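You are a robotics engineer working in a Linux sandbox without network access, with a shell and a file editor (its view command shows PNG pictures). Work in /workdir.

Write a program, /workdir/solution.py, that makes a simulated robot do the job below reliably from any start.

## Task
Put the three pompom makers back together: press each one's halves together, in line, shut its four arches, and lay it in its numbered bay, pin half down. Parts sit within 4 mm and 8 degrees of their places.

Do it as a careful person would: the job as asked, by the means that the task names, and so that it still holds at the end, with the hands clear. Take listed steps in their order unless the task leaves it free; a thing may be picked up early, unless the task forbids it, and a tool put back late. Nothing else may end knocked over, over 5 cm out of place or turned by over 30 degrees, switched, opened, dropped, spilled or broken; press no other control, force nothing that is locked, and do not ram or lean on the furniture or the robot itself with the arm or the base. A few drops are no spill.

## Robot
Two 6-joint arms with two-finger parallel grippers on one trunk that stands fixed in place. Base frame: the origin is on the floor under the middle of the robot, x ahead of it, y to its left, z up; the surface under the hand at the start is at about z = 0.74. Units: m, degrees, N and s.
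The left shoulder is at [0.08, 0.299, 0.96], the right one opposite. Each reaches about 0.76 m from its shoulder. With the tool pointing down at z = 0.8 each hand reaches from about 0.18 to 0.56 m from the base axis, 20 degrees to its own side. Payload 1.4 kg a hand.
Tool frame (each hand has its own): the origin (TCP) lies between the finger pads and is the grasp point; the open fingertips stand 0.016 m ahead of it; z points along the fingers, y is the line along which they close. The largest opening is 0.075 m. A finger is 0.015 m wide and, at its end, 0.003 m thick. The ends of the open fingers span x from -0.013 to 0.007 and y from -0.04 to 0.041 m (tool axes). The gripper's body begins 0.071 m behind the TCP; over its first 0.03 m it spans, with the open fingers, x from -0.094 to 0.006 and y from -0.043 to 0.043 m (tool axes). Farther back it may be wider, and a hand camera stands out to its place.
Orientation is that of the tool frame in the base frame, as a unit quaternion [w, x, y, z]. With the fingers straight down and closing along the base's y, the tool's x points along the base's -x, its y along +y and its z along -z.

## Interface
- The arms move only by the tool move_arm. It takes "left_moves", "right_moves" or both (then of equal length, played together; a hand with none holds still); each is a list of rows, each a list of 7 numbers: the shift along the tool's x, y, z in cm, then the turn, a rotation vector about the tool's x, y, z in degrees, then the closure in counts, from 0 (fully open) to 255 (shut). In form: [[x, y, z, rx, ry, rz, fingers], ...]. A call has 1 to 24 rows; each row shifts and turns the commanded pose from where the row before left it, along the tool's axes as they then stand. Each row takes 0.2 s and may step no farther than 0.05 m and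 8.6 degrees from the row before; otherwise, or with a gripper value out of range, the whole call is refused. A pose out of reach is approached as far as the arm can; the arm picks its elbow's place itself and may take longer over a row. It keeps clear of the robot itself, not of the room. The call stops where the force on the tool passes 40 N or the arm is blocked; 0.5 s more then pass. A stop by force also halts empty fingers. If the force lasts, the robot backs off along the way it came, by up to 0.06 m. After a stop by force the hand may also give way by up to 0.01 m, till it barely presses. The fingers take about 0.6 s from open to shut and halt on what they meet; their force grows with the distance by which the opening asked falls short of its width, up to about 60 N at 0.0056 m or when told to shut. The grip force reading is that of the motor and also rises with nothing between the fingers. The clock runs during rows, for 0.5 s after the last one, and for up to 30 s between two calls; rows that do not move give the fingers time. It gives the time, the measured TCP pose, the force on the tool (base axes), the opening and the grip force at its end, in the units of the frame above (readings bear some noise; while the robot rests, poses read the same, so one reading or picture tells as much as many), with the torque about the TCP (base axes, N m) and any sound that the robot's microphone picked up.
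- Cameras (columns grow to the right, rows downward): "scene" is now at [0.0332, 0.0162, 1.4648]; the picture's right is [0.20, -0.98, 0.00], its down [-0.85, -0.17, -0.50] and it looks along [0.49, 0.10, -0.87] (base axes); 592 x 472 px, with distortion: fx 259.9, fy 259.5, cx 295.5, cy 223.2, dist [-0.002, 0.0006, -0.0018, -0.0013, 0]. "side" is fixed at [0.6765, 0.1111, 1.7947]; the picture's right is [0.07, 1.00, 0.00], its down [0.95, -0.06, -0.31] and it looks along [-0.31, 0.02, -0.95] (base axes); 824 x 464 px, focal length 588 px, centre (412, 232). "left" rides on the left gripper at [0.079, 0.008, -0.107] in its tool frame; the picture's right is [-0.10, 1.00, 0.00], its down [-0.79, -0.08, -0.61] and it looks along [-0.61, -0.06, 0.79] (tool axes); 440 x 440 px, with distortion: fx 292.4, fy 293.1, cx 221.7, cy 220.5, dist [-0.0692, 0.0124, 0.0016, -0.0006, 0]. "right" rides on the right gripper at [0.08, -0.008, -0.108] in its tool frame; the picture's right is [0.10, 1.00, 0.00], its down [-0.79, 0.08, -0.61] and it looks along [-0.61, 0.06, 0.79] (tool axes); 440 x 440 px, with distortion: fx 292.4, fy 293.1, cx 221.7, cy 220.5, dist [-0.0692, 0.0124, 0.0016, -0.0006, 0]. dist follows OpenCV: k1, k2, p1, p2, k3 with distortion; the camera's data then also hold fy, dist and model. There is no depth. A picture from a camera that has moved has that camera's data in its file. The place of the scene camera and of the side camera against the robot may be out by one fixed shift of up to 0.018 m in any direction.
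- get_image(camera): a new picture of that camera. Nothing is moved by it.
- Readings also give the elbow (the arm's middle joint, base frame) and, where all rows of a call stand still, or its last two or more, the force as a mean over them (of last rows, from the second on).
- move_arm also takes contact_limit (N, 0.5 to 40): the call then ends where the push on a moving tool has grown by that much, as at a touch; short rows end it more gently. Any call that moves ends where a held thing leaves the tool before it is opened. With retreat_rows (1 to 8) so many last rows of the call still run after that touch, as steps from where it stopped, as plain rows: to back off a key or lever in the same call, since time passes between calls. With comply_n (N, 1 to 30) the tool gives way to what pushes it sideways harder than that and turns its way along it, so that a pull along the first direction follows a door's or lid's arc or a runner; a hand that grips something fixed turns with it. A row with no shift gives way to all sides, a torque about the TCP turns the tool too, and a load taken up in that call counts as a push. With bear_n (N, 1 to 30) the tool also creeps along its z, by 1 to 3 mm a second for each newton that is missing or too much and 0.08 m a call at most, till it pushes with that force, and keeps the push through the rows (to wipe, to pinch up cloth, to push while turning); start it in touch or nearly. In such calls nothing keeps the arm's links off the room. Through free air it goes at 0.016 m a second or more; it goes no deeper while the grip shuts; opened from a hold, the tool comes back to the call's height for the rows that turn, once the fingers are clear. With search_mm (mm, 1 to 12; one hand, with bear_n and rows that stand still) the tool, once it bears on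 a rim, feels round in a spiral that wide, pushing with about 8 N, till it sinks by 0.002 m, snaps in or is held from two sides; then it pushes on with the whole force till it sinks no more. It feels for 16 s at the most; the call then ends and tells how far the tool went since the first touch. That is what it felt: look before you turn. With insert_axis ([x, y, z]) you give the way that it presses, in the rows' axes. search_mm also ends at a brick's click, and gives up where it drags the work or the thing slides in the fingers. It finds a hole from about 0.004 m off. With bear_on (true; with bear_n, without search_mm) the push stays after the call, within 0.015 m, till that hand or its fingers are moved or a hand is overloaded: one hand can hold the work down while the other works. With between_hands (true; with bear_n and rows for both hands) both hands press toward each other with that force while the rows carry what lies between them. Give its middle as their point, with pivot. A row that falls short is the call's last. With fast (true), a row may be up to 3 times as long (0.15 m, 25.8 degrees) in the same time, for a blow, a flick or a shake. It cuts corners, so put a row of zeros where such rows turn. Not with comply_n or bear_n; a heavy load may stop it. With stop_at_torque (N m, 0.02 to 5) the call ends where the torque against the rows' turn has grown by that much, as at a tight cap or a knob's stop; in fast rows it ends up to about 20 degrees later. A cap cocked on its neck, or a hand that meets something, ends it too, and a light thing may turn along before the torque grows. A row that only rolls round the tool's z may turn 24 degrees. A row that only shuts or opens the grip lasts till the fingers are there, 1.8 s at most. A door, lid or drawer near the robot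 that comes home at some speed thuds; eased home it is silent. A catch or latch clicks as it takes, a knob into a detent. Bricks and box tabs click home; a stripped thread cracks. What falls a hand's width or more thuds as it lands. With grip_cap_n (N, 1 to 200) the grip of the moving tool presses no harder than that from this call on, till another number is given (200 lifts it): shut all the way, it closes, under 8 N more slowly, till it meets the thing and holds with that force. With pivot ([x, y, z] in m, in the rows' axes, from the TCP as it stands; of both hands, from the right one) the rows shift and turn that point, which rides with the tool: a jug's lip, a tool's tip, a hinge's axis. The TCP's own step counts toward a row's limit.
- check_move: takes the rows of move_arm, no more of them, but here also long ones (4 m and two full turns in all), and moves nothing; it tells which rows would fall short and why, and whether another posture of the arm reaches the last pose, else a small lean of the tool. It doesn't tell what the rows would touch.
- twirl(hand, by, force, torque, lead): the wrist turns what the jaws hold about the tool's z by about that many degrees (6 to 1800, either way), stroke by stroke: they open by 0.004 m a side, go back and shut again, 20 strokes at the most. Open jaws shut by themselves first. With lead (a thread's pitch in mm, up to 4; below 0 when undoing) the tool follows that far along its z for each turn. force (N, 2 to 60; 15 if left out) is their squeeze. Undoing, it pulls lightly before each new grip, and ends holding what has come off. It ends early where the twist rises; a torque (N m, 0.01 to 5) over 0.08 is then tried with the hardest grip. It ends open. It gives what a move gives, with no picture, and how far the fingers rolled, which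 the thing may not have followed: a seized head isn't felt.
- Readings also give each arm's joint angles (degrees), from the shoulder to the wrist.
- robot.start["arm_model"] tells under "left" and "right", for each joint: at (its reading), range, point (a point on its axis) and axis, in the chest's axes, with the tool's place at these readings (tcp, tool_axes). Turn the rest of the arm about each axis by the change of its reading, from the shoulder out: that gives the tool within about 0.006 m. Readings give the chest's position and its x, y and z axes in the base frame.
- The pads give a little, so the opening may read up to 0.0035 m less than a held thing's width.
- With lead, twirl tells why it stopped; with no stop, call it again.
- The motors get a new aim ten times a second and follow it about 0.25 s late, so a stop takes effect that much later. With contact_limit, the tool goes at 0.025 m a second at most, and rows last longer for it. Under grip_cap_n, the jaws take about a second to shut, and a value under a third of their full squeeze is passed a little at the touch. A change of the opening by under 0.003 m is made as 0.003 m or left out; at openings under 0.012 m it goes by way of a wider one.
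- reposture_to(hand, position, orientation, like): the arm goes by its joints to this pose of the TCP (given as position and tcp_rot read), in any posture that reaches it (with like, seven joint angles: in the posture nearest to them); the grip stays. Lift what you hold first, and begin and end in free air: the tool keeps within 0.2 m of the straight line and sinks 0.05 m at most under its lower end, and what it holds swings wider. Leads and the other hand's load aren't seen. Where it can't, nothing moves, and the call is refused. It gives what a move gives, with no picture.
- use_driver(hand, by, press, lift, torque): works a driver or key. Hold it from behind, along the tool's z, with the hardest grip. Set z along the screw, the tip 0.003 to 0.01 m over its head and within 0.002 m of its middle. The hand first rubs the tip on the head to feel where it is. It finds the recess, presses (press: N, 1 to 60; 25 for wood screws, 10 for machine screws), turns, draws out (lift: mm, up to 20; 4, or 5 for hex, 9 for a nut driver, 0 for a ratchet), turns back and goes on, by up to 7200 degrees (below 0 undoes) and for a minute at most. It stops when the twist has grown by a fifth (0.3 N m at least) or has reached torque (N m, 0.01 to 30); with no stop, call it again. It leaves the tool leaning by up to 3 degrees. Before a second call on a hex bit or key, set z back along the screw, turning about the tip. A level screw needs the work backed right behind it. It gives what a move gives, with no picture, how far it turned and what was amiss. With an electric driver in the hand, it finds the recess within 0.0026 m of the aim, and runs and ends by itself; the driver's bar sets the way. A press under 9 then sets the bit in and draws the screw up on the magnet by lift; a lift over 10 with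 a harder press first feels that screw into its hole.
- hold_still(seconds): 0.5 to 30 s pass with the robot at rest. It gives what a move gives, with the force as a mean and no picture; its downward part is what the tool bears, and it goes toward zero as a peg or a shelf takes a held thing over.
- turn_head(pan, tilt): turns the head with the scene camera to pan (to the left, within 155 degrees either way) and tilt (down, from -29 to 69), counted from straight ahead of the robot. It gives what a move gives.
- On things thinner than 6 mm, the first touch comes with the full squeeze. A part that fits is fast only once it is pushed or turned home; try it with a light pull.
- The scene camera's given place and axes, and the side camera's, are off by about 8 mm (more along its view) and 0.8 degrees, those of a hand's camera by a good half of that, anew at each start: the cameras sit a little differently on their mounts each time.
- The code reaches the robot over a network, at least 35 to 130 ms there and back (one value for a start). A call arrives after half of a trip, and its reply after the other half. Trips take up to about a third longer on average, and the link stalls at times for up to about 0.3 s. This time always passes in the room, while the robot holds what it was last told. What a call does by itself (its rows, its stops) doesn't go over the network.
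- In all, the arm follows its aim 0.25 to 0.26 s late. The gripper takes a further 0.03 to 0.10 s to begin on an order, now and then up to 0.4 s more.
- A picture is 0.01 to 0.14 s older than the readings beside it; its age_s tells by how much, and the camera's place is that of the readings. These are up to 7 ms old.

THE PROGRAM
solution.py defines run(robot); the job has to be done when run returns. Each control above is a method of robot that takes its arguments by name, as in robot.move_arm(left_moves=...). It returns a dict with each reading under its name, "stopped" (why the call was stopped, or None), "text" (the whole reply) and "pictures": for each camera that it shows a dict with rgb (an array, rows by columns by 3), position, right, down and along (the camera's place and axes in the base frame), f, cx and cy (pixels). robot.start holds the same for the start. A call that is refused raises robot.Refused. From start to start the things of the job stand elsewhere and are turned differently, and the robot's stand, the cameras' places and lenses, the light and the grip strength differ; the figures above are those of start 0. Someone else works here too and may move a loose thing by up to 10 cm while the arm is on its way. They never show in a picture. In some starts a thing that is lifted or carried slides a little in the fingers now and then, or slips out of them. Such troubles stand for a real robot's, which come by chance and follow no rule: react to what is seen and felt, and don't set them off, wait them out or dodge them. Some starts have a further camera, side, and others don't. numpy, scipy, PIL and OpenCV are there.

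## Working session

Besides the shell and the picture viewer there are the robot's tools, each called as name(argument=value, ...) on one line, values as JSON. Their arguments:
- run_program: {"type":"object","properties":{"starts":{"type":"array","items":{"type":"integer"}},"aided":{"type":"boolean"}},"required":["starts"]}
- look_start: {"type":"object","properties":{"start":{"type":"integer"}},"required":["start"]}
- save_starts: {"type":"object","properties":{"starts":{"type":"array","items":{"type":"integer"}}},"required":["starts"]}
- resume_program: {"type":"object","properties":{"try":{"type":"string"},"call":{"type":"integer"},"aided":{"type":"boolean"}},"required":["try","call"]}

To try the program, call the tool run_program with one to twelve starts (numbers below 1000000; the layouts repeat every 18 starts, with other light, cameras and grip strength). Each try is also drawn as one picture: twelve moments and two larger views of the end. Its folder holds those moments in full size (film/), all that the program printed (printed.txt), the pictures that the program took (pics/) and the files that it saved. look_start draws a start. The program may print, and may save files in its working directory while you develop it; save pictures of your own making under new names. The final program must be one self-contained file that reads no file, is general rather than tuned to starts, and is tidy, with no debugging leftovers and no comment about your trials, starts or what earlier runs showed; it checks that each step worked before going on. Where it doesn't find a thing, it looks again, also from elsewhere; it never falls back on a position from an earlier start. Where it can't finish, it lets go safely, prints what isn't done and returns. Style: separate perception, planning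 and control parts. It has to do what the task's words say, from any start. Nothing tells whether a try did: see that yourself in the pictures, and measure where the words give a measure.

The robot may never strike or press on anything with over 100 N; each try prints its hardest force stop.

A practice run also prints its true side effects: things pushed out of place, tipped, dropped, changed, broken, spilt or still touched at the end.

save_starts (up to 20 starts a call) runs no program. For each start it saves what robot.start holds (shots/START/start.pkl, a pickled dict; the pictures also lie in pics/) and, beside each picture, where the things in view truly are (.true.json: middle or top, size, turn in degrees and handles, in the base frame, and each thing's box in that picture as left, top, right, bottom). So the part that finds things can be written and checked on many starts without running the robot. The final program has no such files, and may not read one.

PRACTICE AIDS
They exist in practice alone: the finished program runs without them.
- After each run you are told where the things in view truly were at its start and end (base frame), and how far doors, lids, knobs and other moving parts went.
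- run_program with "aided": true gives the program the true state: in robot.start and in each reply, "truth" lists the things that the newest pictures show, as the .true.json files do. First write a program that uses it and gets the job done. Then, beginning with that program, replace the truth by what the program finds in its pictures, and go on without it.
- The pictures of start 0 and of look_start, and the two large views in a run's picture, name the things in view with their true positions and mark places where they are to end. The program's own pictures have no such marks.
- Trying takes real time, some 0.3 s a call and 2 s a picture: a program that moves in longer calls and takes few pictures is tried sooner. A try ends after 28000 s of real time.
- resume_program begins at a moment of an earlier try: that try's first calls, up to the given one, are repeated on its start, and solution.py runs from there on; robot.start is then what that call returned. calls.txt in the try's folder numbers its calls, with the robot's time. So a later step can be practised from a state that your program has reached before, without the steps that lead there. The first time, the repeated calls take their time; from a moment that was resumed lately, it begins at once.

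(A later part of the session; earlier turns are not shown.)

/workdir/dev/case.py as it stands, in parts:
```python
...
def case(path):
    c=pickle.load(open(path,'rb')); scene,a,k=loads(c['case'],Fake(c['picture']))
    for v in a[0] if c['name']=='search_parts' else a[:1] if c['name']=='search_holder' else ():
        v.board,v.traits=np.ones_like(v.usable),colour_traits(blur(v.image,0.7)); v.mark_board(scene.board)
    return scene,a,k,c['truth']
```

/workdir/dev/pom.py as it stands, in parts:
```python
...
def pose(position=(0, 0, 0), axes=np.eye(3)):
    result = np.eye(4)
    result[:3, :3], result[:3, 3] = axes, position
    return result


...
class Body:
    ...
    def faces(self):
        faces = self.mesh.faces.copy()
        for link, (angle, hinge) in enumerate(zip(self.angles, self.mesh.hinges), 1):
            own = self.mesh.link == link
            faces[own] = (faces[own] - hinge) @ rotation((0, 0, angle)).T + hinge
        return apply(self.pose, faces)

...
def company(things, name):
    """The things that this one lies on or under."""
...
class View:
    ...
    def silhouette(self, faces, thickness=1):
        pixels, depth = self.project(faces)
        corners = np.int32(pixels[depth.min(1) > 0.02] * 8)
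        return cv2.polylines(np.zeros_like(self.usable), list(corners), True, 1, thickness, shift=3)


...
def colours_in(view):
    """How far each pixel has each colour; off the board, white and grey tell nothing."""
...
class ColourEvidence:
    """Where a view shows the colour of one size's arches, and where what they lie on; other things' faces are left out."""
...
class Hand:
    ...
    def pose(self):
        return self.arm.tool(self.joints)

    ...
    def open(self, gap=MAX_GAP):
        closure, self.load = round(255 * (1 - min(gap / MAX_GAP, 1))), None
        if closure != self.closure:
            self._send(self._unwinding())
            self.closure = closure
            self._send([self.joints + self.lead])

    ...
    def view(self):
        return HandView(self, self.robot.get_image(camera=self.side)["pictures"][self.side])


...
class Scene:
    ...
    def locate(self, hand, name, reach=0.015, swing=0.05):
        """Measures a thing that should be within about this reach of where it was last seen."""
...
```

```bash
cd /workdir; cat src/6_plan.py
```

```text
# =============================================================================================
# Planning: grips, ways and places to work
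# =============================================================================================

FROM_PADS = shift(-1.5 * MM, 0, -9.5 * MM)      # the TCP, from where the pads grip
FROM_TIPS = shift(-1.5 * MM, 0, -TIP)
FAR_LOOK, HUB_LOOK, NEAR_LOOK, JUST_SHORT = (shift(z=-back * MM) for back in (90, 60, 35, 12))
HUB_TOP = shift(z=17 * MM)
STAND_FRONT, STAND_TOP = 0.15, 0.835
BULKS = np.array([(0, 0, 16, 48), (0, 0, -80, 64), (80, 0, -107, 50)]) * MM      # balls around the hand: x, y, z, radius
SWEEP_START, SWEEP_END = 218 * DEG, -9 * DEG
SWEPT_END = {"right": 0, "left": 1}
BENCH_YAW, BENCH_SPAN = -55 * DEG, 0.22
DETOUR = 1.5                                    # cost of setting a thing down once more


@dataclass(frozen=True)
class Hold:
    """A way to grip a part: the pads' height on it, its width there, the cost of each heading, and how much deeper it is tried first."""
    height: float
    width: float
    opening: float
    force: float
    headings: dict
    plunge: float = 0.0

    def clearance(self, grips, body):
        """How far the closing fingers stay from the bits of the part that stand out beyond its gripped width."""
        points = thinned(body.at(np.eye(4)).faces().reshape(-1, 3), 2.5 * MM) + (0, 0, self.plunge)
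        x, y, z = np.moveaxis(apply_all(np.linalg.inv(grips), points[points[:, 2] > self.height - 8 * MM]), -1, 0)
        outside = np.maximum(z - TIP, np.maximum(x - 9 * MM, 0.82 * (-5.25 * MM - x) - 0.57 * (TIP - z)))
        return np.where((np.abs(y) > self.width / 2 + 2.5 * MM) & (np.abs(y) < self.opening / 2 + 8 * MM), outside, 1).min(1)

    def grips(self, body, pitch_weight):
        """Tool poses in the part's frame, with their costs."""
        options = list(product(np.unique([*self.headings, *np.negative([*self.headings])]), (0, 180), (-20, -10, 0, 10, 20, 28, 35, 40, 45)))
        grips = np.array([shift(z=self.height) @ tool_down((heading + flip) * DEG, pitch * DEG) @ FROM_PADS for heading, flip, pitch in options])
        heading, _, pitch = np.array(options).T
        grazing = 3 * ramp(pitch, 20, 45) ** 2 + 5 * ramp(self.clearance(grips, body), 6 * MM, 0) ** 2
        return grips, pitch_weight * (pitch / 30) ** 2 + grazing + [self.headings[angle] for angle in np.abs(heading)]


def ring_hold(size):
    return Hold(6.5 * MM, size * MM, (size + 15) * MM, 30, {0: 0, 15: 0, 28: 0.1, 38: 0.25}, 9.5 * MM)


def hold_for(name, body):
    """A pin half is taken by its boss, a shut maker by its upper ring, all else by the disc on top."""
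    size, kind = name
    if kind == "pin":
        return Hold(-3.5 * MM, 8.3 * MM, 26 * MM, 25, dict.fromkeys(range(0, 81, 20), 0))
    if kind == "maker" and is_shut(body):
        return ring_hold(size)
    return Hold(14.5 * MM, disc_width(size) - 1.6 * MM, disc_width(size) + 16 * MM, 40, {0: 0.3, 15: 0, 30: 0.1})


def is_shut(body):
    """Whether all arches are at their catches or home."""
    return np.abs(body.angles).max() < 18 * DEG


def sweep_point(size, side, angle):
    """Where the fingertips push, in the maker's frame, when that hand's arches stand at this angle; they come in on a spiral."""
    hinge = turn(z=SWEPT_END[side] * np.pi) @ shift(hinge_reach(size), 0, -8 * MM) @ turn(z=angle)
    crown = np.array([-hinge_reach(size), -(size / 2 + 3) * MM, 0])
    return pose(apply(hinge, crown * (1 + 13 * MM * ramp(angle, WIDE_OPEN, SWEEP_START) / np.linalg.norm(crown))))


def sweep_zone(size):
    """Points, in the maker's frame, over which arches and fingertips pass."""
    reach = hinge_reach(size)
    arches = polar(np.linspace(0.2, 1, 6)[:, None] * (2 * reach + 11 * MM), np.linspace(180, 355, 24) * DEG)
    fingers = polar(np.linspace(0.5, 1, 3)[:, None] * (np.hypot(reach, size / 2 * MM) + 24 * MM), np.linspace(0, 90, 9) * DEG)
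    one_end = at_height(np.r_[arches.reshape(-1, 2), fingers.reshape(-1, 2)] + (reach, 0), 0)
    return np.r_[one_end, -one_end]


def thinned(points, spacing):
    return points[np.unique(np.rint(points / spacing), axis=0, return_index=True)[1]]


def footprint(body):
    return thinned(body.at(np.eye(4)).faces().reshape(-1, 3) * (1, 1, 0), 7 * MM)


def wireframe(corners, spacing):
    shares = np.linspace(0, 1, 12)[:, None, None, None]
    return thinned((corners[:, None] * shares + corners * (1 - shares)).reshape(-1, 3), spacing)


@lru_cache(None)
def hand_points(gap):
    """Points on the parts of the fingers and of the gripper that can come near the board."""
    fingers = np.concatenate([wireframe(hull, 7 * MM) for hull in finger_hulls(gap)])
    body = np.concatenate([wireframe(hull[hull[:, 2] > -0.1], 22 * MM) for hull in BODY_HULLS])
    return fingers[fingers[:, 2] > -20 * MM], body


def strain(arm, tools):
    """Cost of having the tool at each pose; infinite out of reach and at the robot's stand."""
    flat = tools.reshape(-1, 4, 4)
    seeds, cost = arm.posture(flat), np.full(len(flat), np.inf)
    wrists = np.linalg.norm(flat[:, :2, 3] - 0.2 * flat[:, :2, 2] - arm.points[0, :2], axis=1)
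    likely = np.flatnonzero((np.abs(seeds[:, 5]) < 135 * DEG) & (wrists < 0.62))
    joints, reached = arm.solve(flat[likely], seeds[likely], 1e-3, 9)
    as_read, ease = arm.tool(joints, False), arm.ease(joints)
    bulks = apply_all(as_read, BULKS[:, :3])
    spare = (np.hypot((bulks[..., 0] - STAND_FRONT).clip(0), (bulks[..., 2] - STAND_TOP).clip(0)) - BULKS[:, 3]).min(1)
    spare = np.minimum(spare, as_read[:, 0, 3] - 0.215)
    stretch = 2 * ramp(joints[:, ELBOW], 58 * DEG, 44 * DEG) ** 2 + 5 * ramp(joints[:, ELBOW], 48 * DEG, 39 * DEG) ** 2
    cost[likely] = np.where(reached & (spare > 0) & (ease > 3 * DEG) & (joints[:, ELBOW] > 38 * DEG),
                            2 * ramp(spare, 20 * MM, 0) ** 2 + 2 * ramp(ease, 12 * DEG, 3 * DEG) ** 2 + stretch, np.inf)
    return cost.reshape(tools.shape[:-2])


def ahead_of(tool, forward, leftward=0.0, up=0.0):
    """The tool pose shifted as seen along its heading."""
    return pose(apply(turn(z=heading_of(tool)), (forward, leftward, up))) @ tool


def outlook(hand, over, body):
    """A tool pose near this one from which the camera sees the body past the fingers and their load."""
    def bearings(points):
        return points[:, :2] / points[:, 2:].clip(0.01)

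    shifts = np.array(list(product((-25, 0, 25), (-60, -40, 40, 60), (10, 30)))) * MM
    tools, to_camera = np.array([ahead_of(over, *step) for step in shifts]), inverse(hand.arm.mount())
    load = thinned(hand.load.body.faces().reshape(-1, 3), 4 * MM)
    hanging = load - HALF_HEIGHT * hand.load.body.pose[:3, 2]
    screen = cKDTree(bearings(apply(to_camera, np.r_[load, hanging, hand_points(hand.gap)[0]])))
    points, costs = thinned(body.faces().reshape(-1, 3), 5 * MM), strain(hand.arm, tools) + np.linalg.norm(shifts, axis=1) / 0.05
    for index, tool in enumerate(tools):
        seen = bearings(apply(to_camera @ inverse(tool), points))
        costs[index] += 8 * np.mean((screen.query(seen)[0] < 0.04) | (np.abs(seen).max(1) > 0.72))
    return tools[np.argmin(costs)]


class Ground:
    """How far each point over the board is from each thing that lies there."""

    def __init__(self, board, things):
        self.board, self.low = board, board[:2, 3] - BOARD_HALF - 0.2
        self.shape = np.int32((BOARD_HALF + 0.2) * 2 / CELL)
        self.away, self.top = {}, {}
        for name, body in things.items():
            faces, edges = body.faces(), np.zeros(self.shape, np.uint8)
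            cv2.polylines(edges, list(np.int32((faces[..., :2] - self.low)[..., ::-1] / CELL + 0.5)), True, 1)
            cv2.drawContours(edges, cv2.findContours(edges, cv2.RETR_EXTERNAL, cv2.CHAIN_APPROX_SIMPLE)[0], -1, 1, -1)
            self.away[name], self.top[name] = cv2.distanceTransform(1 - edges, cv2.DIST_L2, 5) * CELL, faces[..., 2].max()

    def cells(self, points):
        cells = np.int32((points[..., :2] - self.low) / CELL + 0.5).clip(0, self.shape - 1)
        return cells[..., 0] * self.shape[1] + cells[..., 1]

    def rooms(self, points):
        """For each thing, how near each set of points comes to it, seen from above."""
        cells = self.cells(points)
        return {name: away.ravel()[cells].min(-1) for name, away in self.away.items()}

    def crowding(self, tools, gap, without):
        """Cost of how near a hand at each pose comes to things, to the board and to the card behind it."""
        fingers, body = (apply_all(tools, points) for points in hand_points(gap))
        points = np.concatenate([fingers, body], -2)
        cells, clear = self.cells(points), body[..., 2].min(-1) - BOARD_TOP - 5 * MM
        for name in set(self.away) - set(without):
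            gaps = np.hypot(self.away[name].ravel()[cells], (points[..., 2] - self.top[name]).clip(0))
            clear = np.minimum(clear, gaps.min(-1))
        behind = points[..., 0] - 0.15 * (points[..., 2] - BOARD_TOP) - self.board[0, 3] - BOARD_HALF[0]
        return 6 * ramp(clear, 12 * MM, 0) ** 2 + 4 * ramp(behind.max(-1), -20 * MM, 30 * MM) ** 2


@dataclass
class Transfer:
    """A hand takes a part with this grip and carries it through these poses, the last being where it is to lie."""
    cost: float
    hand: Hand = None
    hold: Hold = None
    grip: np.ndarray = None
    path: np.ndarray = None
    final: bool = True


@dataclass
class Bench:
    """A place at which a maker can be joined and shut, and what has to make room first."""
    cost: float
    place: np.ndarray = None
    blockers: tuple = ()


class Planner:
    """Weighs the options for the scene as it is now; whim adds chance, so that a retry goes another way."""

    def __init__(self, hands, board, things, whim):
        self.hands, self.board, self.things, self.whim = hands, board, things, whim
        self.ground = Ground(board, things)

    def _places(self, height, yaws, margin, spacing):
        xs, ys = (np.arange(-(half // step), half // step + 1) * step for half, step in zip(BOARD_HALF - margin, spacing))
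        return np.array([level(*apply(self.board, (x, y, height)), yaw) for x, y, yaw in product(xs, ys, yaws)])

    def _edge_cost(self, places):
        inside = (BOARD_HALF - np.abs(apply(inverse(self.board), places[:, :3, 3])[:, :2])).min(1)
        return np.where(inside > 0.03, ramp(inside, 0.08, 0.04) ** 2, np.inf)

    def _carry_path(self, name, start, goal, swing):
        """Level poses just high enough to pass over everything, from above the start down to the goal."""
        path = np.array([level(*(start[:3, 3] + (goal - start)[:3, 3] * share), yaw_of(start) + swing * share)
                         for share in np.linspace(0, 1, 5)])
        rooms = self.ground.rooms(apply_all(path, footprint(self.things[name])))
        tops = [self.ground.top[other] for other, room in rooms.items() if other != name and room.min() < 0.04]
        carried = path.copy()
        carried[:, 2, 3] = max([BOARD_TOP + 16 * MM] + tops) + 14 * MM + REST[name[1]]
        return np.r_[carried, path[-1:]]

    def transfer(self, name, start, goal, base=None):
        """The best way to carry a part in one go; base is the thing that it is put on or into."""
        hold, without = hold_for(name, self.things[name]), [name, base, *company(self.things, name)]
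        grips, costs = hold.grips(self.things[name], 3.0 if base and base != HOLDER else 0.7)
        costs = costs + self.ground.crowding(start @ grips, hold.opening, without)
        swing = wrap(yaw_of(goal) - yaw_of(start), np.pi)
        paths = [self._carry_path(name, start, goal, turned) for turned in (swing, swing - np.copysign(np.pi, swing))]
        best = Transfer(np.inf)
        for hand in self.hands:
            taking = costs + strain(hand.arm, np.array([start @ grips, start @ grips @ FAR_LOOK])).max(0)
            for path, turning in zip(paths, (abs(swing), np.pi - abs(swing))):
                able = np.flatnonzero(taking < best.cost)
                total = taking[able] + 0.15 * turning + self.whim(len(able)) + strain(hand.arm, path[-1] @ grips[able])
                able, total = able[total < best.cost], total[total < best.cost]
                total += self.ground.crowding(path[-1] @ grips[able], hold.opening, without)
                total += strain(hand.arm, path[:-1, None] @ grips[able]).max(0) / 2
                if total.min(initial=np.inf) < best.cost:
                    best = Transfer(total.min(), hand, hold, grips[able[total.argmin()]], path)
        return best

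    def free_spots(self, name, count, keep_free=None):
        """Handy places where a part can be set down, the best first."""
        body, side = self.things[name], {"pin": 1, "socket": -1, "maker": 0}[name[1]]
        places = self._places(REST[name[1]], np.arange(6) * 30 * DEG, 0.04, (0.025, 0.03))
        points = apply_all(places, footprint(body))
        room = np.min([room for other, room in self.ground.rooms(points).items() if other != name], 0)
        if keep_free is not None:
            room = np.minimum(room, cKDTree(keep_free[:, :2]).query(points[..., :2], distance_upper_bound=0.05)[0].min(1) - 0.01)
        cost = np.linalg.norm(places[:, :2, 3] - (0.38, 0.24 * side), axis=1) / 0.1 + self._edge_cost(places)
        cost = cost + np.where(room > 8 * MM, 3 * ramp(room, 30 * MM, 8 * MM) ** 2, np.inf) + self.whim(len(places))
        return [places[index] for index in np.argsort(cost)[:count] if np.isfinite(cost[index])]

    def route(self, name, goal, base=None):
        """The next transfer toward a goal: to the goal itself, or to a spot from which a better grip can be had."""
        start = self.things[name].pose
        best = self.transfer(name, start, goal, base)
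        least = best.cost
        for spot in self.free_spots(name, 24) if least > DETOUR + 0.5 else ():
            onward = self.transfer(name, spot, goal, base).cost + DETOUR
            if onward + 0.3 < least:
                first = self.transfer(name, start, spot)
                if onward + first.cost / 2 < least:
                    best, least = replace(first, final=False), onward + first.cost / 2
        if not np.isfinite(least):
            raise Setback(f"no way was found to carry the {title(name)}")
        return best

    def aside(self, name, keep_free):
        """A spot for a part that has to make room."""
        spots = self.free_spots(name, 16, keep_free)
        if not spots:
            raise Setback(f"there is no room for the {title(name)}")
        costs = [self.transfer(name, self.things[name].pose, spot).cost + 0.05 * rank for rank, spot in enumerate(spots)]
        return spots[np.argmin(costs)]

    def _leans(self, size, places, without):
        """Cost of shutting a maker at each place, and for each hand the lean that suits there."""
        pitches = np.array([0, -12, 15, 28]) * DEG
        total, chosen = 0, {}
        for hand in self.hands:
            leans = np.array([tool_down(75 * DEG, pitch, -35 * DEG * hand.sign) @ FROM_TIPS for pitch in pitches])
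            low = [sweep_point(size, hand.side, angle) for angle in np.linspace(SWEEP_START, SWEEP_END, 5)]
            stations = np.array([*(point @ leans for point in low), raised(low[0], 0.04) @ leans, HUB_TOP @ leans @ HUB_LOOK])
            tools = places[:, None, None] @ stations
            cost = strain(hand.arm, tools).max(1) + self.ground.crowding(tools[:, :5], 0.0, without).max(1) + (pitches / (25 * DEG)) ** 2
            total, chosen[hand.side] = total + cost.min(1), leans[cost.argmin(1)]
        return total, chosen

    def _joining_cost(self, size, place):
        """Cost of bringing the socket half onto a pin half here, directly or with a change of grip."""
        socket = size, "socket"
        grips, costs = hold_for(socket, None).grips(self.things[socket], 3.0)
        regripped = DETOUR + min((strain(hand.arm, place @ grips) + costs).min() for hand in self.hands)
        return min(regripped, self.transfer(socket, self.things[socket].pose, place, (size, "pin")).cost)

    def bench(self, size):
        """The best place to join and shut the maker of this size."""
        joined = (size, "maker") in self.things
        lower = (size, "maker" if joined else "pin")
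        places = self._places(HALF_HEIGHT, np.array([-40, -55, -70, -85]) * DEG, 0.04, (0.0125, 0.025))
        places = np.r_[[levelled(self.things[lower].facing(BENCH_YAW).pose)], places[np.abs(places[:, 1, 3]) < BENCH_SPAN]]
        rooms = self.ground.rooms(apply_all(places, sweep_zone(size)))
        del rooms[lower]
        if not joined:
            rooms[size, "socket"] = self.ground.rooms(apply_all(places, footprint(self.things[lower])))[size, "socket"]
        fixed = [HOLDER, *company(self.things, HOLDER)]
        cost = self._edge_cost(places) + self.whim(len(places)) + DETOUR * (np.arange(len(places)) > 0)
        cost += 4 * (places[:, 1, 3] / BENCH_SPAN) ** 4 + 0.3 * ((yaw_of(places) - BENCH_YAW) / (20 * DEG)) ** 2
        for name, room in rooms.items():
            cost = cost + np.where(room > 8 * MM, ramp(room, 20 * MM, 8 * MM) ** 2, np.inf if name in fixed else DETOUR)
        blockers = [tuple(name for name, room in rooms.items() if room[index] <= 8 * MM) for index in range(len(places))]
        benches = []
        for group in sorted(set(blockers), key=len):
            limit = min((bench.cost for bench in benches), default=np.inf) + DETOUR
            own = np.flatnonzero([others == group for others in blockers] & (cost < limit))
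            if len(own):
                total = cost[own] + self._leans(size, places[own], [lower, (size, "socket"), *group])[0]
                benches += [Bench(total[index], places[own[index]], group) for index in np.argsort(total)[:40]]
        best = Bench(np.inf)
        for bench in sorted(benches, key=lambda bench: bench.cost)[:30]:
            if bench.cost < best.cost and not joined:
                bench.cost += self._joining_cost(size, bench.place)
            best = min(best, bench, key=lambda bench: bench.cost)
        return best

    def leans_at(self, size, place):
        """Each hand's lean for shutting a maker where it lies."""
        cost, leans = self._leans(size, place[None], [(size, "maker")])
        if not np.isfinite(cost[0]):
            raise Setback(f"the {title((size, 'maker'))} is out of one hand's reach")
        return {side: lean[0] for side, lean in leans.items()}


def survey_pose(hand, board, outward, whim):
    """A tool pose from which the camera overlooks the board's depth, this far to the hand's side of its middle."""
    poses, costs = [], []
    sideways, heading = 0.04 * np.tanh(whim(1) - whim(1))[0], 0.4 * np.tanh(whim(1) - whim(1))[0]
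    for pitch, height, short in product(np.arange(-10, 26, 5) * DEG, (0.34, 0.32, 0.3, 0.27, 0.24), np.arange(5) * 0.04):
        axes = tool_down(heading - hand.sign * short / 0.3, pitch)
        camera = board[:3, 3] + (-BOARD_HALF[0] - 0.045 - height * np.tan(pitch), hand.sign * (outward + short) + sideways, height)
        poses.append(pose(camera) @ axes @ pose(-hand.arm.mount()[:3, 3]))
        costs.append(((pitch - 5 * DEG) / (15 * DEG)) ** 2 + (0.34 - height + short) / 0.04)
    return poses[np.argmin(costs + strain(hand.arm, np.array(poses)))]
```

```bash
cd /workdir; cat src/8_job.py
```

```text
# =============================================================================================
# The job
# =============================================================================================

SURVEY_STATIONS = (0.0, 0.16, 0.33)
HEAD_POSES = ((0, 55), (25, 55), (-25, 55), (0, 65), (0, 40))       # pan and tilt in degrees
PRESS_FORCES, LATCHING_FORCE, LATCHED_WITHIN = (24, 29), 50, 1.2 * MM
MAX_SETBACKS, MAX_SETBACKS_IN_A_ROW = 20, 8


@dataclass(frozen=True)
class Fitting:
    """How a part goes home: lined up at some height within some play along x and y, and sent a little beyond; it may stay this short."""
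    hover: float
    play: tuple
    beyond: float
    short: float


PIN_FIT = Fitting(13 * MM, (0.8 * MM, 0.8 * MM), 2 * MM, 6 * MM)
BAY_FIT = Fitting(20 * MM, (1.4 * MM, 0.9 * MM), 5 * MM, 2.4 * MM)


class Job:
    def __init__(self, robot):
        self.robot = robot
        self.hands = left, right = [Hand(robot, side) for side in SIDES]
        left.partner, right.partner = right, left
        self.scene, self.swept, self.seated = Scene(self.hands), set(), set()
        self.things = self.scene.things
        self.begun = dict.fromkeys(SIZES, 0)
        self.setbacks_in_a_row, self.chance = 0, np.random.default_rng(0)

    def whim(self, count):
        return self.chance.random(count) * np.clip(0.5 * (self.setbacks_in_a_row - 1), 0, 3)

    def planner(self):
        return Planner(self.hands, self.scene.board, self.things, self.whim)

    # ----- Looking round

    def get_ready(self):
        """Clears the head's view, lets each camera see its own fingers, and finds the board."""
        for hand in self.hands:
            hand.open()
            hand.park()
            self.scene.see_fingers(hand)
        for pan, tilt in HEAD_POSES:
            self.robot.turn_head(pan=pan, tilt=tilt)
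            self.scene.see_board(self.robot.get_image(camera="scene")["pictures"]["scene"])
            if self.scene.board is not None:
                return
        raise Setback("the board was not found")

    def survey(self):
        """Looks the whole board over with both hands' cameras."""
        views, holder_seen = [], False
        first = min(self.hands, key=lambda hand: hand.parked)
        first.partner.park()
        for hand, outward in product((first, first.partner), SURVEY_STATIONS):
            hand.open()
            hand.go(survey_pose(hand, self.scene.board, outward, self.whim))
            views.append(self.scene.look(hand))
            if outward < SURVEY_STATIONS[-1]:
                holder_seen |= self.scene.search_holder(views[-1])
        if not holder_seen:
            raise Setback("the holder was not found")
        self.scene.search_parts(views)
        self.seated = {size for size in self.seated if self.in_bay(size, (9 * MM, 9 * MM, 6 * MM), 10 * DEG)}

    def in_bay(self, size, within, askew):
        maker = self.things.get((size, "maker"))
        if not maker or not is_shut(maker):
            return False
        offset = bay_offset(self.things[HOLDER].pose, maker, size)
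        return (np.abs(offset[:3]) < within).all() and np.abs(offset[3:]).max() < askew

    # ----- Taking and setting down

    def take(self, name, transfer):
        """Grips a part under the camera's eye and lifts it."""
        hand, hold = transfer.hand, transfer.hold
        hand.partner.park()
        hand.open()
        hand.go(self.things[name].pose @ transfer.grip @ FAR_LOOK)
        body = self.scene.locate(hand, name, 0.03)
        if name[1] == "maker" and is_shut(body) and not company(self.things, name):
            self.squeeze_rings(name, transfer)
        place = self.approach(name, transfer)
        grip = place @ transfer.grip
        hand.move(grip, step=4 * MM)
        hand.nudge(grip, 1.2 * MM)
        hand.shut(hold.force)
        if abs(hand.gap - hold.width) > 3.5 * MM:
            raise Setback(f"the grip on the {title(name)} failed")
        hand.load = Load(name, self.scene.remove(name).at(inverse(hand.pose) @ place), hand.gap, hand.pose)
        hand.move(raised(hand.pose, (transfer.path[0] - place)[2, 3]), step=0.01)
        self.scene.see_load(hand)

    def approach(self, name, transfer):
        """Measures a part from close by, brings the fingers just short of their grip, and gives the part's place."""
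        hand = transfer.hand
        hand.move(settled(self.things[name].pose) @ transfer.grip @ NEAR_LOOK, step=0.015)
        hand.open()
        place = settled(self.scene.locate(hand, name).pose)
        hand.open(transfer.hold.opening)
        hand.move(place @ transfer.grip @ JUST_SHORT, step=0.01)
        hand.nudge(place @ transfer.grip @ JUST_SHORT, slack=2)
        return place

    def squeeze_rings(self, name, transfer):
        """Pinches all four arches at once; they are only as narrow as the ring when they are latched."""
        hand, hold = transfer.hand, replace(transfer.hold, opening=transfer.hold.opening + 8 * MM)
        grip = self.approach(name, replace(transfer, hold=hold)) @ transfer.grip
        hand.move(grip, raised(grip, -hold.plunge), step=4 * MM)
        self.scene.calibration.forget(name)
        hand.shut(hold.force)
        if hand.gap > hold.width + LATCHED_WITHIN:
            for force in (LATCHING_FORCE, hold.force):
                hand.open(hold.opening)
                hand.shut(force)
        if hand.gap > hold.width + LATCHED_WITHIN:
            self.swept.discard(name[0])
            raise Setback(f"the arches of the {title(name)} are not shut")
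        self.things[name] = Body(self.things[name].mesh, self.things[name].pose, np.zeros(4))
        hand.open(hold.opening)
        hand.move(grip, step=5 * MM)

    def release(self, hand):
        """Lets go of the load where it is and draws the hand back."""
        self.things[hand.load.name] = hand.carried
        hand.move(hand.pose, touching=True)
        hand.open(hand.gap + 15 * MM)
        hand.move(raised(hand.pose, 0.05), step=0.01)
        hand.open()

    def set_down(self, hand, place):
        name = hand.load.name
        hand.move(raised(hand.holding_at(place), 8 * MM), step=0.01)
        hand.move(raised(hand.holding_at(place), -4 * MM), step=3 * MM, touching=True)
        self.release(hand)
        self.scene.locate(hand, name)

    def fetch(self, name, goal, base=None):
        """Gets a part into a hand with a grip that suits the goal, setting it down on the way if need be."""
        for _ in range(3):
            transfer = self.planner().route(name, goal, base)
            self.take(name, transfer)
            if transfer.final:
                return transfer
            self.deliver(transfer)
        raise Setback(f"no good grip on the {title(name)} was found")

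    def deliver(self, transfer):
        hand = transfer.hand
        hand.move(*hand.holding_at(transfer.path[1:-1]))
        self.scene.see_load(hand)
        self.set_down(hand, transfer.path[-1])

    def lower_onto(self, hand, base, seat, fitting):
        """Lines the load up over its seat on the base and lowers it home."""
        def holding(height):
            return raised(hand.holding_at(home), height)

        home = levelled(self.things[base].pose) @ seat
        hand.move(holding(fitting.hover + 15 * MM), holding(fitting.hover + 2 * MM), step=0.01)
        for leniency in np.r_[1, 1, np.linspace(1, 2, 10)]:
            home = self.scene.see_over(hand, base) @ seat
            offset = difference(home, hand.carried.pose)
            if hand.arm.reach(holding(0))[ELBOW] < LEAST_BEND + 5 * DEG:
                break
            if np.abs(offset[3:]).max() > 3 * DEG * leniency or np.abs(offset[:3] - (0, 0, fitting.hover)).max() > 8 * MM * leniency:
                hand.move(holding(fitting.hover + 2 * MM), step=0.01)
            elif np.linalg.norm(offset[:2] @ home[:2, :2] / fitting.play) > leniency:
                hand.nudge(pose((0, 0, fitting.hover) - offset[:3]) @ hand.pose, 0.4 * MM, slack=3)
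            else:
                hand.move(raised(hand.pose, -offset[2] - fitting.beyond), step=2 * MM, touching=True)
                if (hand.carried.pose - home)[2, 3] < fitting.short * np.sqrt(leniency) or "snap" in hand.heard:
                    return
                hand.move(raised(hand.pose, fitting.hover), holding(fitting.hover + 2 * MM), step=4 * MM)
        raise Setback(f"the {title(hand.load.name)} does not go home on the {title(base)}")

    # ----- The three steps for each maker

    def join(self, size):
        """Sets the socket half on the pin, presses it home, and lifts it to see that the pin half comes along."""
        pin, socket = (size, "pin"), (size, "socket")
        stacked = socket in company(self.things, pin)
        transfer = self.fetch(socket, levelled(self.things[pin].pose), pin)
        hand = transfer.hand
        self.things[pin] = self.things[pin].facing(yaw_of(transfer.path[-1]))
        way = hand.holding_at(transfer.path[1:-1])
        beside = outlook(hand, way[-1], self.things[pin])
        hand.move(*way[:-1], beside)
        presses = 0
        while not (presses or stacked) or self.scene.still_lies(hand, pin):
            if presses == 3:
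                raise Setback(f"the halves of the {title((size, 'maker'))} do not hold together")
            self.scene.locate(hand, pin, 0.03)
            self.lower_onto(hand, pin, np.eye(4), PIN_FIT)
            self.scene.calibration.forget(pin)
            hand.load.rest = hand.pose
            for force in PRESS_FORCES:
                hand.bear_down(force, hand.load.body.pose[:3, 3])
                if "snap" in hand.heard:
                    break
            hand.move(raised(hand.load.rest, 25 * MM), step=5 * MM)
            hand.move(beside, step=0.01)
            presses += 1
        lower = self.scene.remove(pin)
        maker = joined(size, lower, hand.carried)
        hand.load = replace(hand.load, name=(size, "maker"), body=maker.at(hand.load.body.pose))
        self.scene.joined.add(size)
        self.scene.see_load(hand)
        hand.move(way[-1], step=0.015)
        self.set_down(hand, levelled(lower.pose))

    def shut(self, size):
        """Sweeps both ends shut, and once more, a little farther, where an arch still stands open."""
        name = size, "maker"
        self.things[name] = self.things[name].facing(BENCH_YAW)
        sweepers = self.hands
        for last_angle in SWEEP_END * np.array([1, 1.6, 2.2]):
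            leans = self.planner().leans_at(size, levelled(self.things[name].pose))
            places = self.stand_by(name, leans)
            for hand in sweepers:
                self.sweep(hand, size, places, leans, last_angle)
            self.scene.calibration.forget(name)
            self.things[name] = Body(part_mesh(size, "maker"), places[hand], np.full(4, 5 * DEG))
            hand.partner.park()
            gaps = self.scene.locate(hand, name, swing=0.2).angles.reshape(2, 2).max(0)
            sweepers = [hand for hand in self.hands if gaps[SWEPT_END[hand.side]] > 13 * DEG]
            if not sweepers:
                break
        if not is_shut(self.things[name]):
            raise Setback(f"the arches of the {title(name)} are not shut")
        self.swept.add(size)

    def stand_by(self, name, leans):
        """Brings both hands, fingers shut, over a maker; gives its place as each hand sees it."""
        seen = {}
        for hand in sorted(self.hands, key=lambda hand: hand.parked):
            hand.shut(20)
            hand.go(levelled(self.things[name].pose) @ HUB_TOP @ leans[hand.side] @ HUB_LOOK)
            place = self.scene.locate(hand, name, 0.03).pose
            seen[hand] = inverse(hand.pose) @ place
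        return {hand: levelled(hand.pose @ seen[hand]) for hand in self.hands}

    @staticmethod
    def sweep(hand, size, places, leans, last_angle):
        """The hand pushes the two arches of its end round their hinge, while its partner holds the hub down."""
        def at(angle):
            return places[hand] @ sweep_point(size, hand.side, angle) @ leans[hand.side]

        helper, start = hand.partner, hand.pose
        hub = places[helper] @ HUB_TOP @ leans[helper.side]
        helper.move(raised(hub, 15 * MM), step=0.015)
        helper.nudge(raised(hub, 15 * MM), slack=2)
        helper.move(raised(hub, -2 * MM), step=3 * MM, touching=True)
        helper.bear_down(10)
        hand.move(raised(at(SWEEP_START), 0.04))
        hand.move(at(SWEEP_START), step=0.01, touching=True)
        hand.move(*map(at, np.linspace(SWEEP_START, 20 * DEG, 21)[1:]), step=0.015, touching=True)
        hand.move(*map(at, np.linspace(20 * DEG, last_angle, 7)[1:]), touching=True)
        hand.move(at(25 * DEG), raised(at(25 * DEG), 0.04), start, step=0.01)
        helper.move(raised(hub, 20 * MM), hub @ HUB_LOOK, step=0.015)

    def seat(self, size):
        """Lays the maker in its bay and looks whether it lies there."""
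        name = size, "maker"
        transfer = self.fetch(name, bay_pose(self.things[HOLDER].pose, size), HOLDER)
        hand = transfer.hand
        flipped = abs(wrap(yaw_of(transfer.path[-1]) - yaw_of(self.things[HOLDER].pose))) > np.pi / 2
        way = hand.holding_at(transfer.path[1:-1])
        hand.move(*way[:-2], ahead_of(way[-1], -65 * MM, up=15 * MM))
        self.scene.locate(hand, HOLDER, 0.03)
        hand.move(way[-1])
        self.lower_onto(hand, HOLDER, bay_pose(np.eye(4), size) @ turn(z=np.pi * flipped), BAY_FIT)
        self.release(hand)
        self.scene.locate(hand, name, 4 * MM)
        if not self.in_bay(size, (7 * MM, 5 * MM, 3.5 * MM), 5 * DEG):
            raise Setback(f"the {title(name)} does not lie in its bay")
        self.seated.add(size)

    def finish_one(self):
        """Takes the maker that is easiest now through all the steps that it still needs."""
        todo = [size for size in SIZES if size not in self.seated]
        at_hand = [size for size in todo if (size, "maker") in self.things or {(size, "pin"), (size, "socket")} <= set(self.things)]
        if not at_hand or at_hand != todo and self.setbacks_in_a_row < 3:
            raise Setback("not all parts were found")
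        for size in self.swept.intersection(at_hand):
            if (size, "maker") in self.things and is_shut(self.things[size, "maker"]):
                return self.seat(size)
        for size in at_hand:
            if (size, "pin") in self.things and (size, "socket") in company(self.things, (size, "pin")):
                return self.join(size)
        planner = self.planner()
        size, bench = min(((size, planner.bench(size)) for size in at_hand), key=lambda entry: entry[1].cost + self.begun[entry[0]])
        if not np.isfinite(bench.cost):
            raise Setback("there is no room to work")
        self.begun[size] += 1
        for name in bench.blockers:
            self.deliver(self.fetch(name, self.planner().aside(name, apply(bench.place, sweep_zone(size)))))
        lower = (size, "maker") if (size, "maker") in self.things else (size, "pin")
        if np.abs(difference(levelled(self.things[lower].facing(BENCH_YAW).pose), bench.place)).max() > 1e-3:
            self.deliver(self.fetch(lower, bench.place))
        if lower[1] == "pin":
            self.join(size)
        self.shut(size)
        self.seat(size)

    # ----- Setbacks

    def let_go(self, hand):
        """Puts back what the hand holds and brings the hand clear."""
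        if hand.load:
            hand.move(raised(hand.pose, max(0.0, BOARD_TOP + 0.075 - hand.pose[2, 3])), step=0.01)
            hand.go(raised(hand.load.rest, 0.05))
            hand.move(hand.load.rest, step=4 * MM, touching=True)
            self.release(hand)
        if hand.gap > 3 * MM and hand.closure == 255:
            hand.open(hand.gap + 15 * MM)
        hand.move(raised(hand.pose, max(0.0, BOARD_TOP + 0.09 - hand.pose[2, 3])), step=0.01)
        hand.park()
        hand.open()

    def clear_hands(self):
        for hand in self.hands:
            for attempt in range(6):
                try:
                    self.let_go(hand)
                    break
                except Exception as trouble:
                    print(f"While letting go: {trouble}.")
                    if attempt >= 3:
                        hand.load = None

    def run(self):
        setbacks = 0
        while setbacks < MAX_SETBACKS and self.setbacks_in_a_row < MAX_SETBACKS_IN_A_ROW:
            try:
                if self.scene.board is None:
                    self.get_ready()
                self.survey()
                if len(self.seated) == len(SIZES):
                    break
                self.finish_one()
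                self.setbacks_in_a_row = 0
            except Exception as trouble:        # whatever went wrong, the hands let go and the job starts from a fresh look
                print(f"Looking again, because {trouble}.")
                setbacks, self.setbacks_in_a_row = setbacks + 1, self.setbacks_in_a_row + 1
                self.clear_hands()
        self.clear_hands()
        for size in SIZES:
            print(f"The {title((size, 'maker'))} " + ("lies shut in its bay." if size in self.seated else "is NOT done."))


def run(robot):
    Job(robot).run()
```

```bash
cd /workdir; cat dev/t9.py; cat dev/case.py; ls runs | tail -30; ls runs/030_start143 | head -30; cat dev/sm.sh
```

```text
"""Contrast between arches and hub in saved locate cases."""
from case import *
import glob,collections,pom
out=[]; last={}
_bf=pom.best_fits
def bf(view,*a,**k):
    r=_bf(view,*a,**k); last.setdefault('view',view); last.setdefault('fit',r[0]); return r
pom.best_fits=bf
def contrast(view,body,size,others):
    ev=ColourEvidence(view,size,others); faces,arches=body.faces(),body.mesh.link>0
    drawn=Rendering(Patch(view,[body],1,True),[body]+view.fingers); p=drawn.patch
    tr=view.traits[p.corner[1]:p.corner[1]+p.height,p.corner[0]:p.corner[0]+p.width]
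    w=ev.weight[p.corner[1]:p.corner[1]+p.height,p.corner[0]:p.corner[0]+p.width]
    a,h=((drawn.zone((drawn.material==m)&(drawn.owner==0))*w)>0.9 for m in (ARCH,HUB))
    hub=view.silhouette(faces[~arches])*ev.weight; rest=view.silhouette(faces[arches])*ev.weight*(1-hub)
    k={38:2,48:0,58:1}[size]; T=view.traits[...,k]
    return float(np.median(tr[a][:,k])-np.median(tr[h][:,k])) if a.any() and h.any() else 9, float(np.average(T,weights=rest+1e-6)-np.average(T,weights=hub+1e-6)), ev.bears_out(body)
for d in sorted(glob.glob('/workdir/runs/'+sys.argv[1])):
    for f in sorted(glob.glob(d+'/c*locate.pkl')):
        s,a,k,tr=case(f); hand,name=a[:2]
        if name==HOLDER or (name[0]!=38 and int(f[-14:-11])%3 and '152/c046' not in f): continue
        last.clear(); ok=True; comp=company(s.things,name); others=np.concatenate([b.faces() for n,b in s.things.items() if n!=name and n not in comp] or [np.zeros((0,3,3))])
        try: s.locate(*a,**k)
        except Setback: ok=False
        if 'fit' not in last: continue
        v=last['view']; b=s.things[name] if ok else last['fit'].body
        try: out.append((name,ok,bool(comp),hand.load is not None,*contrast(v,b,name[0],others),last['fit'].agreement,f[-19:-11]))
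        except Setback: pass
pickle.dump(out,open(f'/workdir/tmp/t9_{sys.argv[2]}.pkl','wb'))
import sys; sys.path.insert(0,'/workdir/dev')
from dv import *
import glob
class Fake:
    def __init__(s,pic): s.pic=pic
    def get_image(s,camera): return s.pic
def case(path):
    c=pickle.load(open(path,'rb')); scene,a,k=loads(c['case'],Fake(c['picture']))
    for v in a[0] if c['name']=='search_parts' else a[:1] if c['name']=='search_holder' else ():
        v.board,v.traits=np.ones_like(v.usable),colour_traits(blur(v.image,0.7)); v.mark_board(scene.board)
    return scene,a,k,c['truth']
026_start115
026_start117
026_start118
026_start121
026_start124
026_start125
026_start126
026_start129
026_start137
026_start140
027_start109
027_start115
027_start117
027_start118
027_start125
027_start140
028_start109
028_start140
029_start129
029_start134
029_start138
029_start140
029_start141
029_start143
030_start143
030_start146
030_start149
030_start152
030_start155
030_start160
_t.jpg
c002_see_fingers.pkl
c003_see_fingers.pkl
c008_search_holder.pkl
c010_search_holder.pkl
c014_search_holder.pkl
c016_search_holder.pkl
c018_search_parts.pkl
c021_locate.pkl
c023_locate.pkl
c033_see_load.pkl
c035_see_load.pkl
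c042_locate.pkl
c045_locate.pkl
c047_locate.pkl
c053_see_load.pkl
c055_see_load.pkl
c062_locate.pkl
c064_locate.pkl
c066_locate.pkl
c074_see_load.pkl
c076_locate.pkl
c078_see_over.pkl
c083_see_over.pkl
c087_see_over.pkl
c092_see_over.pkl
c095_see_over.pkl
c100_still_lies.pkl
c101_see_load.pkl
c109_locate.pkl
#!/bin/bash
# sm.sh RUNPREFIX [width]: the main events of each try
for d in /workdir/runs/$1*; do echo "== ${d##*/} $(tail -1 $d/printed.txt)"; grep -E '!!!|JOINED|SHUT|SEATED|Traceback|Error' $d/log.txt | grep -v "lies shut" | sed -E 's/ t=[0-9]+//; s/\([0-9.]+s\) //; s/Looking again, because //; s/-0\.0/0/g; s/\.0\b//g; s/ +/ /g; s/SEATED ([0-9]+) \[[^]]*\]/SEATED \1/' | grep -v -E 'JOINED [0-9]+ \[|SHUT [0-9]+ \[' | cut -c1-${2:-130}; done
```

```bash
cd /workdir; cat > dev/t10.py <<'EOF'
"""Share of bare-board colour within the fitted silhouette, in saved locate cases."""
from case import *
import glob,pom
out=[]; last={}
_bf=pom.best_fits
def bf(view,*a,**k):
    r=_bf(view,*a,**k); last.setdefault('view',view); last.setdefault('fit',r[0]); return r
pom.best_fits=bf
def stats(view,body,size,others):
    ev=ColourEvidence(view,size,others); faces,arches=body.faces(),body.mesh.link>0
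    c=colours_in(view); w=view.silhouette(faces)*ev.weight; wa=view.silhouette(faces[arches])*ev.weight
    av=lambda x,w: float(np.average(x,weights=w+1e-6))
    return av(c['brown'],w),av(c['brown'],wa),av(ev.alike,wa),av(c['table'],w),float(w.sum()/max(1,view.silhouette(faces).sum()))
for d in sorted(glob.glob('/workdir/runs/'+sys.argv[1])):
    for f in sorted(glob.glob(d+'/c*locate.pkl')):
        s,a,k,tr=case(f); hand,name=a[:2]
        if name==HOLDER or (name[0]!=38 and int(f[-14:-11])%3 and '152/c046' not in f): continue
        last.clear(); ok=True; comp=company(s.things,name); z0=s.things[name].pose[2,3]
        others=np.concatenate([b.faces() for n,b in s.things.items() if n!=name and n not in comp] or [np.zeros((0,3,3))])
        try: s.locate(*a,**k)
        except Setback: ok=False
        if 'fit' not in last: continue
        v=last['view']; b=s.things[name] if ok else last['fit'].body
        out.append((name,ok,bool(comp),hand.load is not None,*stats(v,b,name[0],others),last['fit'].agreement,(b.pose[2,3]-z0)*1e3,f[-19:-11]))
pickle.dump(out,open(f'/workdir/tmp/t10_{sys.argv[2]}.pkl','wb'))
EOF
cd dev; export OMP_NUM_THREADS=1; (timeout 560 python t10.py '029*' a & timeout 560 python t10.py '030*' b; wait) 2>&1 | tail -5
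python - <<'EOF'
import pickle,numpy as np
R=pickle.load(open('/workdir/tmp/t10_a.pkl','rb'))+pickle.load(open('/workdir/tmp/t10_b.pkl','rb'))
print(len(R))
for size in (38,48,58):
  for kind in ('pin','socket','maker'):
    rs=[r for r in R if r[0]==(size,kind)]
    rs.sort(key=lambda r:-r[4])
    print(size,kind,len(rs))
    for r in rs[:5]: print('   ',r[1:4],np.round(r[4:11],2),r[11])
EOF
```

```text
321
38 pin 53
    (True, False, True) [0.98 0.97 0.01 0.   0.8  0.83 5.48] 143/c080
    (False, False, True) [ 0.2   0.19  0.29  0.    0.52  0.8  -6.47] 143/c093
    (True, False, True) [0.13 0.14 0.76 0.   0.97 0.91 0.09] 143/c063
    (True, False, True) [ 0.08  0.07  0.85  0.    1.    0.95 -1.02] 143/c076
    (True, False, True) [ 0.06  0.06  0.77  0.    1.    0.9  -0.53] 134/c212
38 socket 29
    (True, False, False) [ 0.13  0.13  0.48  0.    1.    0.78 -0.29] 143/c145
    (True, False, False) [0.04 0.04 0.66 0.   1.   0.77 4.27] 143/c124
    (True, False, False) [ 0.04  0.04  0.65  0.    1.    0.76 -3.61] 143/c126
    (True, False, False) [0.03 0.03 0.74 0.   1.   0.83 0.26] 160/c045
    (True, False, False) [0.02 0.03 0.72 0.   1.   0.8  0.44] 143/c066
38 maker 132
    (True, True, False) [0.59 0.59 0.11 0.05 1.   0.81 2.63] 143/c733
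    (True, True, False) [0.59 0.6  0.11 0.07 1.   0.75 0.76] 143/c759
    (True, True, False) [0.58 0.58 0.11 0.07 1.   0.75 0.37] 143/c644
    (True, True, False) [0.57 0.57 0.14 0.07 1.   0.8  2.77] 143/c614
    (True, True, False) [0.52 0.53 0.13 0.13 1.   0.83 0.01] 143/c735
48 pin 18
    (True, False, False) [  1.     1.     0.     0.     0.76   0.86 -18.77] 152/c046
    (True, False, False) [0.03 0.   0.86 0.01 1.   0.91 1.04] 129/c222
    (True, False, False) [0.02 0.   0.77 0.   1.   0.91 1.33] 140/c258
    (True, False, False) [ 0.02  0.    0.84  0.    0.95  0.9  -0.37] 140/c240
    (True, False, False) [0.02 0.   0.88 0.02 1.   0.89 0.39] 134/c039
48 socket 9
    (True, False, False) [0.02 0.   0.69 0.   1.   0.85 0.32] 143/c042
    (True, False, False) [0.02 0.   0.67 0.   1.   0.85 0.31] 143/c021
    (True, False, False) [ 0.02  0.    0.63  0.    0.99  0.82 -0.57] 146/c024
    (True, False, False) [ 0.01  0.    0.66  0.    1.    0.82 -0.44] 138/c255
    (True, False, False) [0.01 0.   0.58 0.   1.   0.88 0.16] 160/c246
48 maker 30
    (True, False, False) [ 0.02  0.    0.86  0.    1.    0.81 -0.32] 152/c138
    (True, True, False) [0.02 0.01 0.55 0.04 1.   0.83 2.08] 138/c363
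    (True, True, False) [0.02 0.   0.36 0.   1.   0.8  2.21] 149/c423
    (True, True, False) [0.01 0.   0.56 0.04 1.   0.8  1.69] 140/c393
    (True, False, False) [ 0.01  0.    0.57  0.    1.    0.86 -0.57] 138/c324
58 pin 13
    (True, False, False) [0.02 0.   0.79 0.05 1.   0.89 1.45] 134/c393
    (True, False, False) [0.02 0.   0.82 0.   0.97 0.89 1.38] 149/c459
    (True, False, False) [0.02 0.   0.83 0.   1.   0.9  1.  ] 149/c507
    (True, False, False) [ 0.02  0.    0.85  0.    1.    0.92 -0.59] 134/c372
    (True, False, False) [0.02 0.   0.89 0.01 0.9  0.88 0.68] 129/c378
58 socket 9
    (False, False, False) [ 3.300e-01  4.000e-01  2.000e-02  0.000e+00  1.000e+00  1.600e-01
 -2.746e+01] 149/c465
    (True, False, False) [0.02 0.   0.59 0.   1.   0.89 0.45] 138/c420
    (True, False, False) [0.01 0.   0.76 0.   0.99 0.86 1.1 ] 143/c456
    (True, False, False) [ 0.01  0.    0.76  0.    1.    0.86 -0.  ] 134/c399
    (True, False, False) [0.01 0.   0.56 0.   1.   0.89 0.92] 138/c423
58 maker 28
    (True, False, False) [ 0.02  0.    0.86  0.    1.    0.84 -0.21] 146/c309
    (True, True, False) [0.02 0.   0.5  0.03 1.   0.77 0.66] 143/c579
    (True, False, False) [ 0.01  0.    0.64  0.    1.    0.83 -0.13] 129/c453
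    (True, False, False) [0.01 0.   0.58 0.   1.   0.83 0.27] 143/c540
    (True, False, False) [0.01 0.   0.64 0.   1.   0.81 0.44] 129/c462
```

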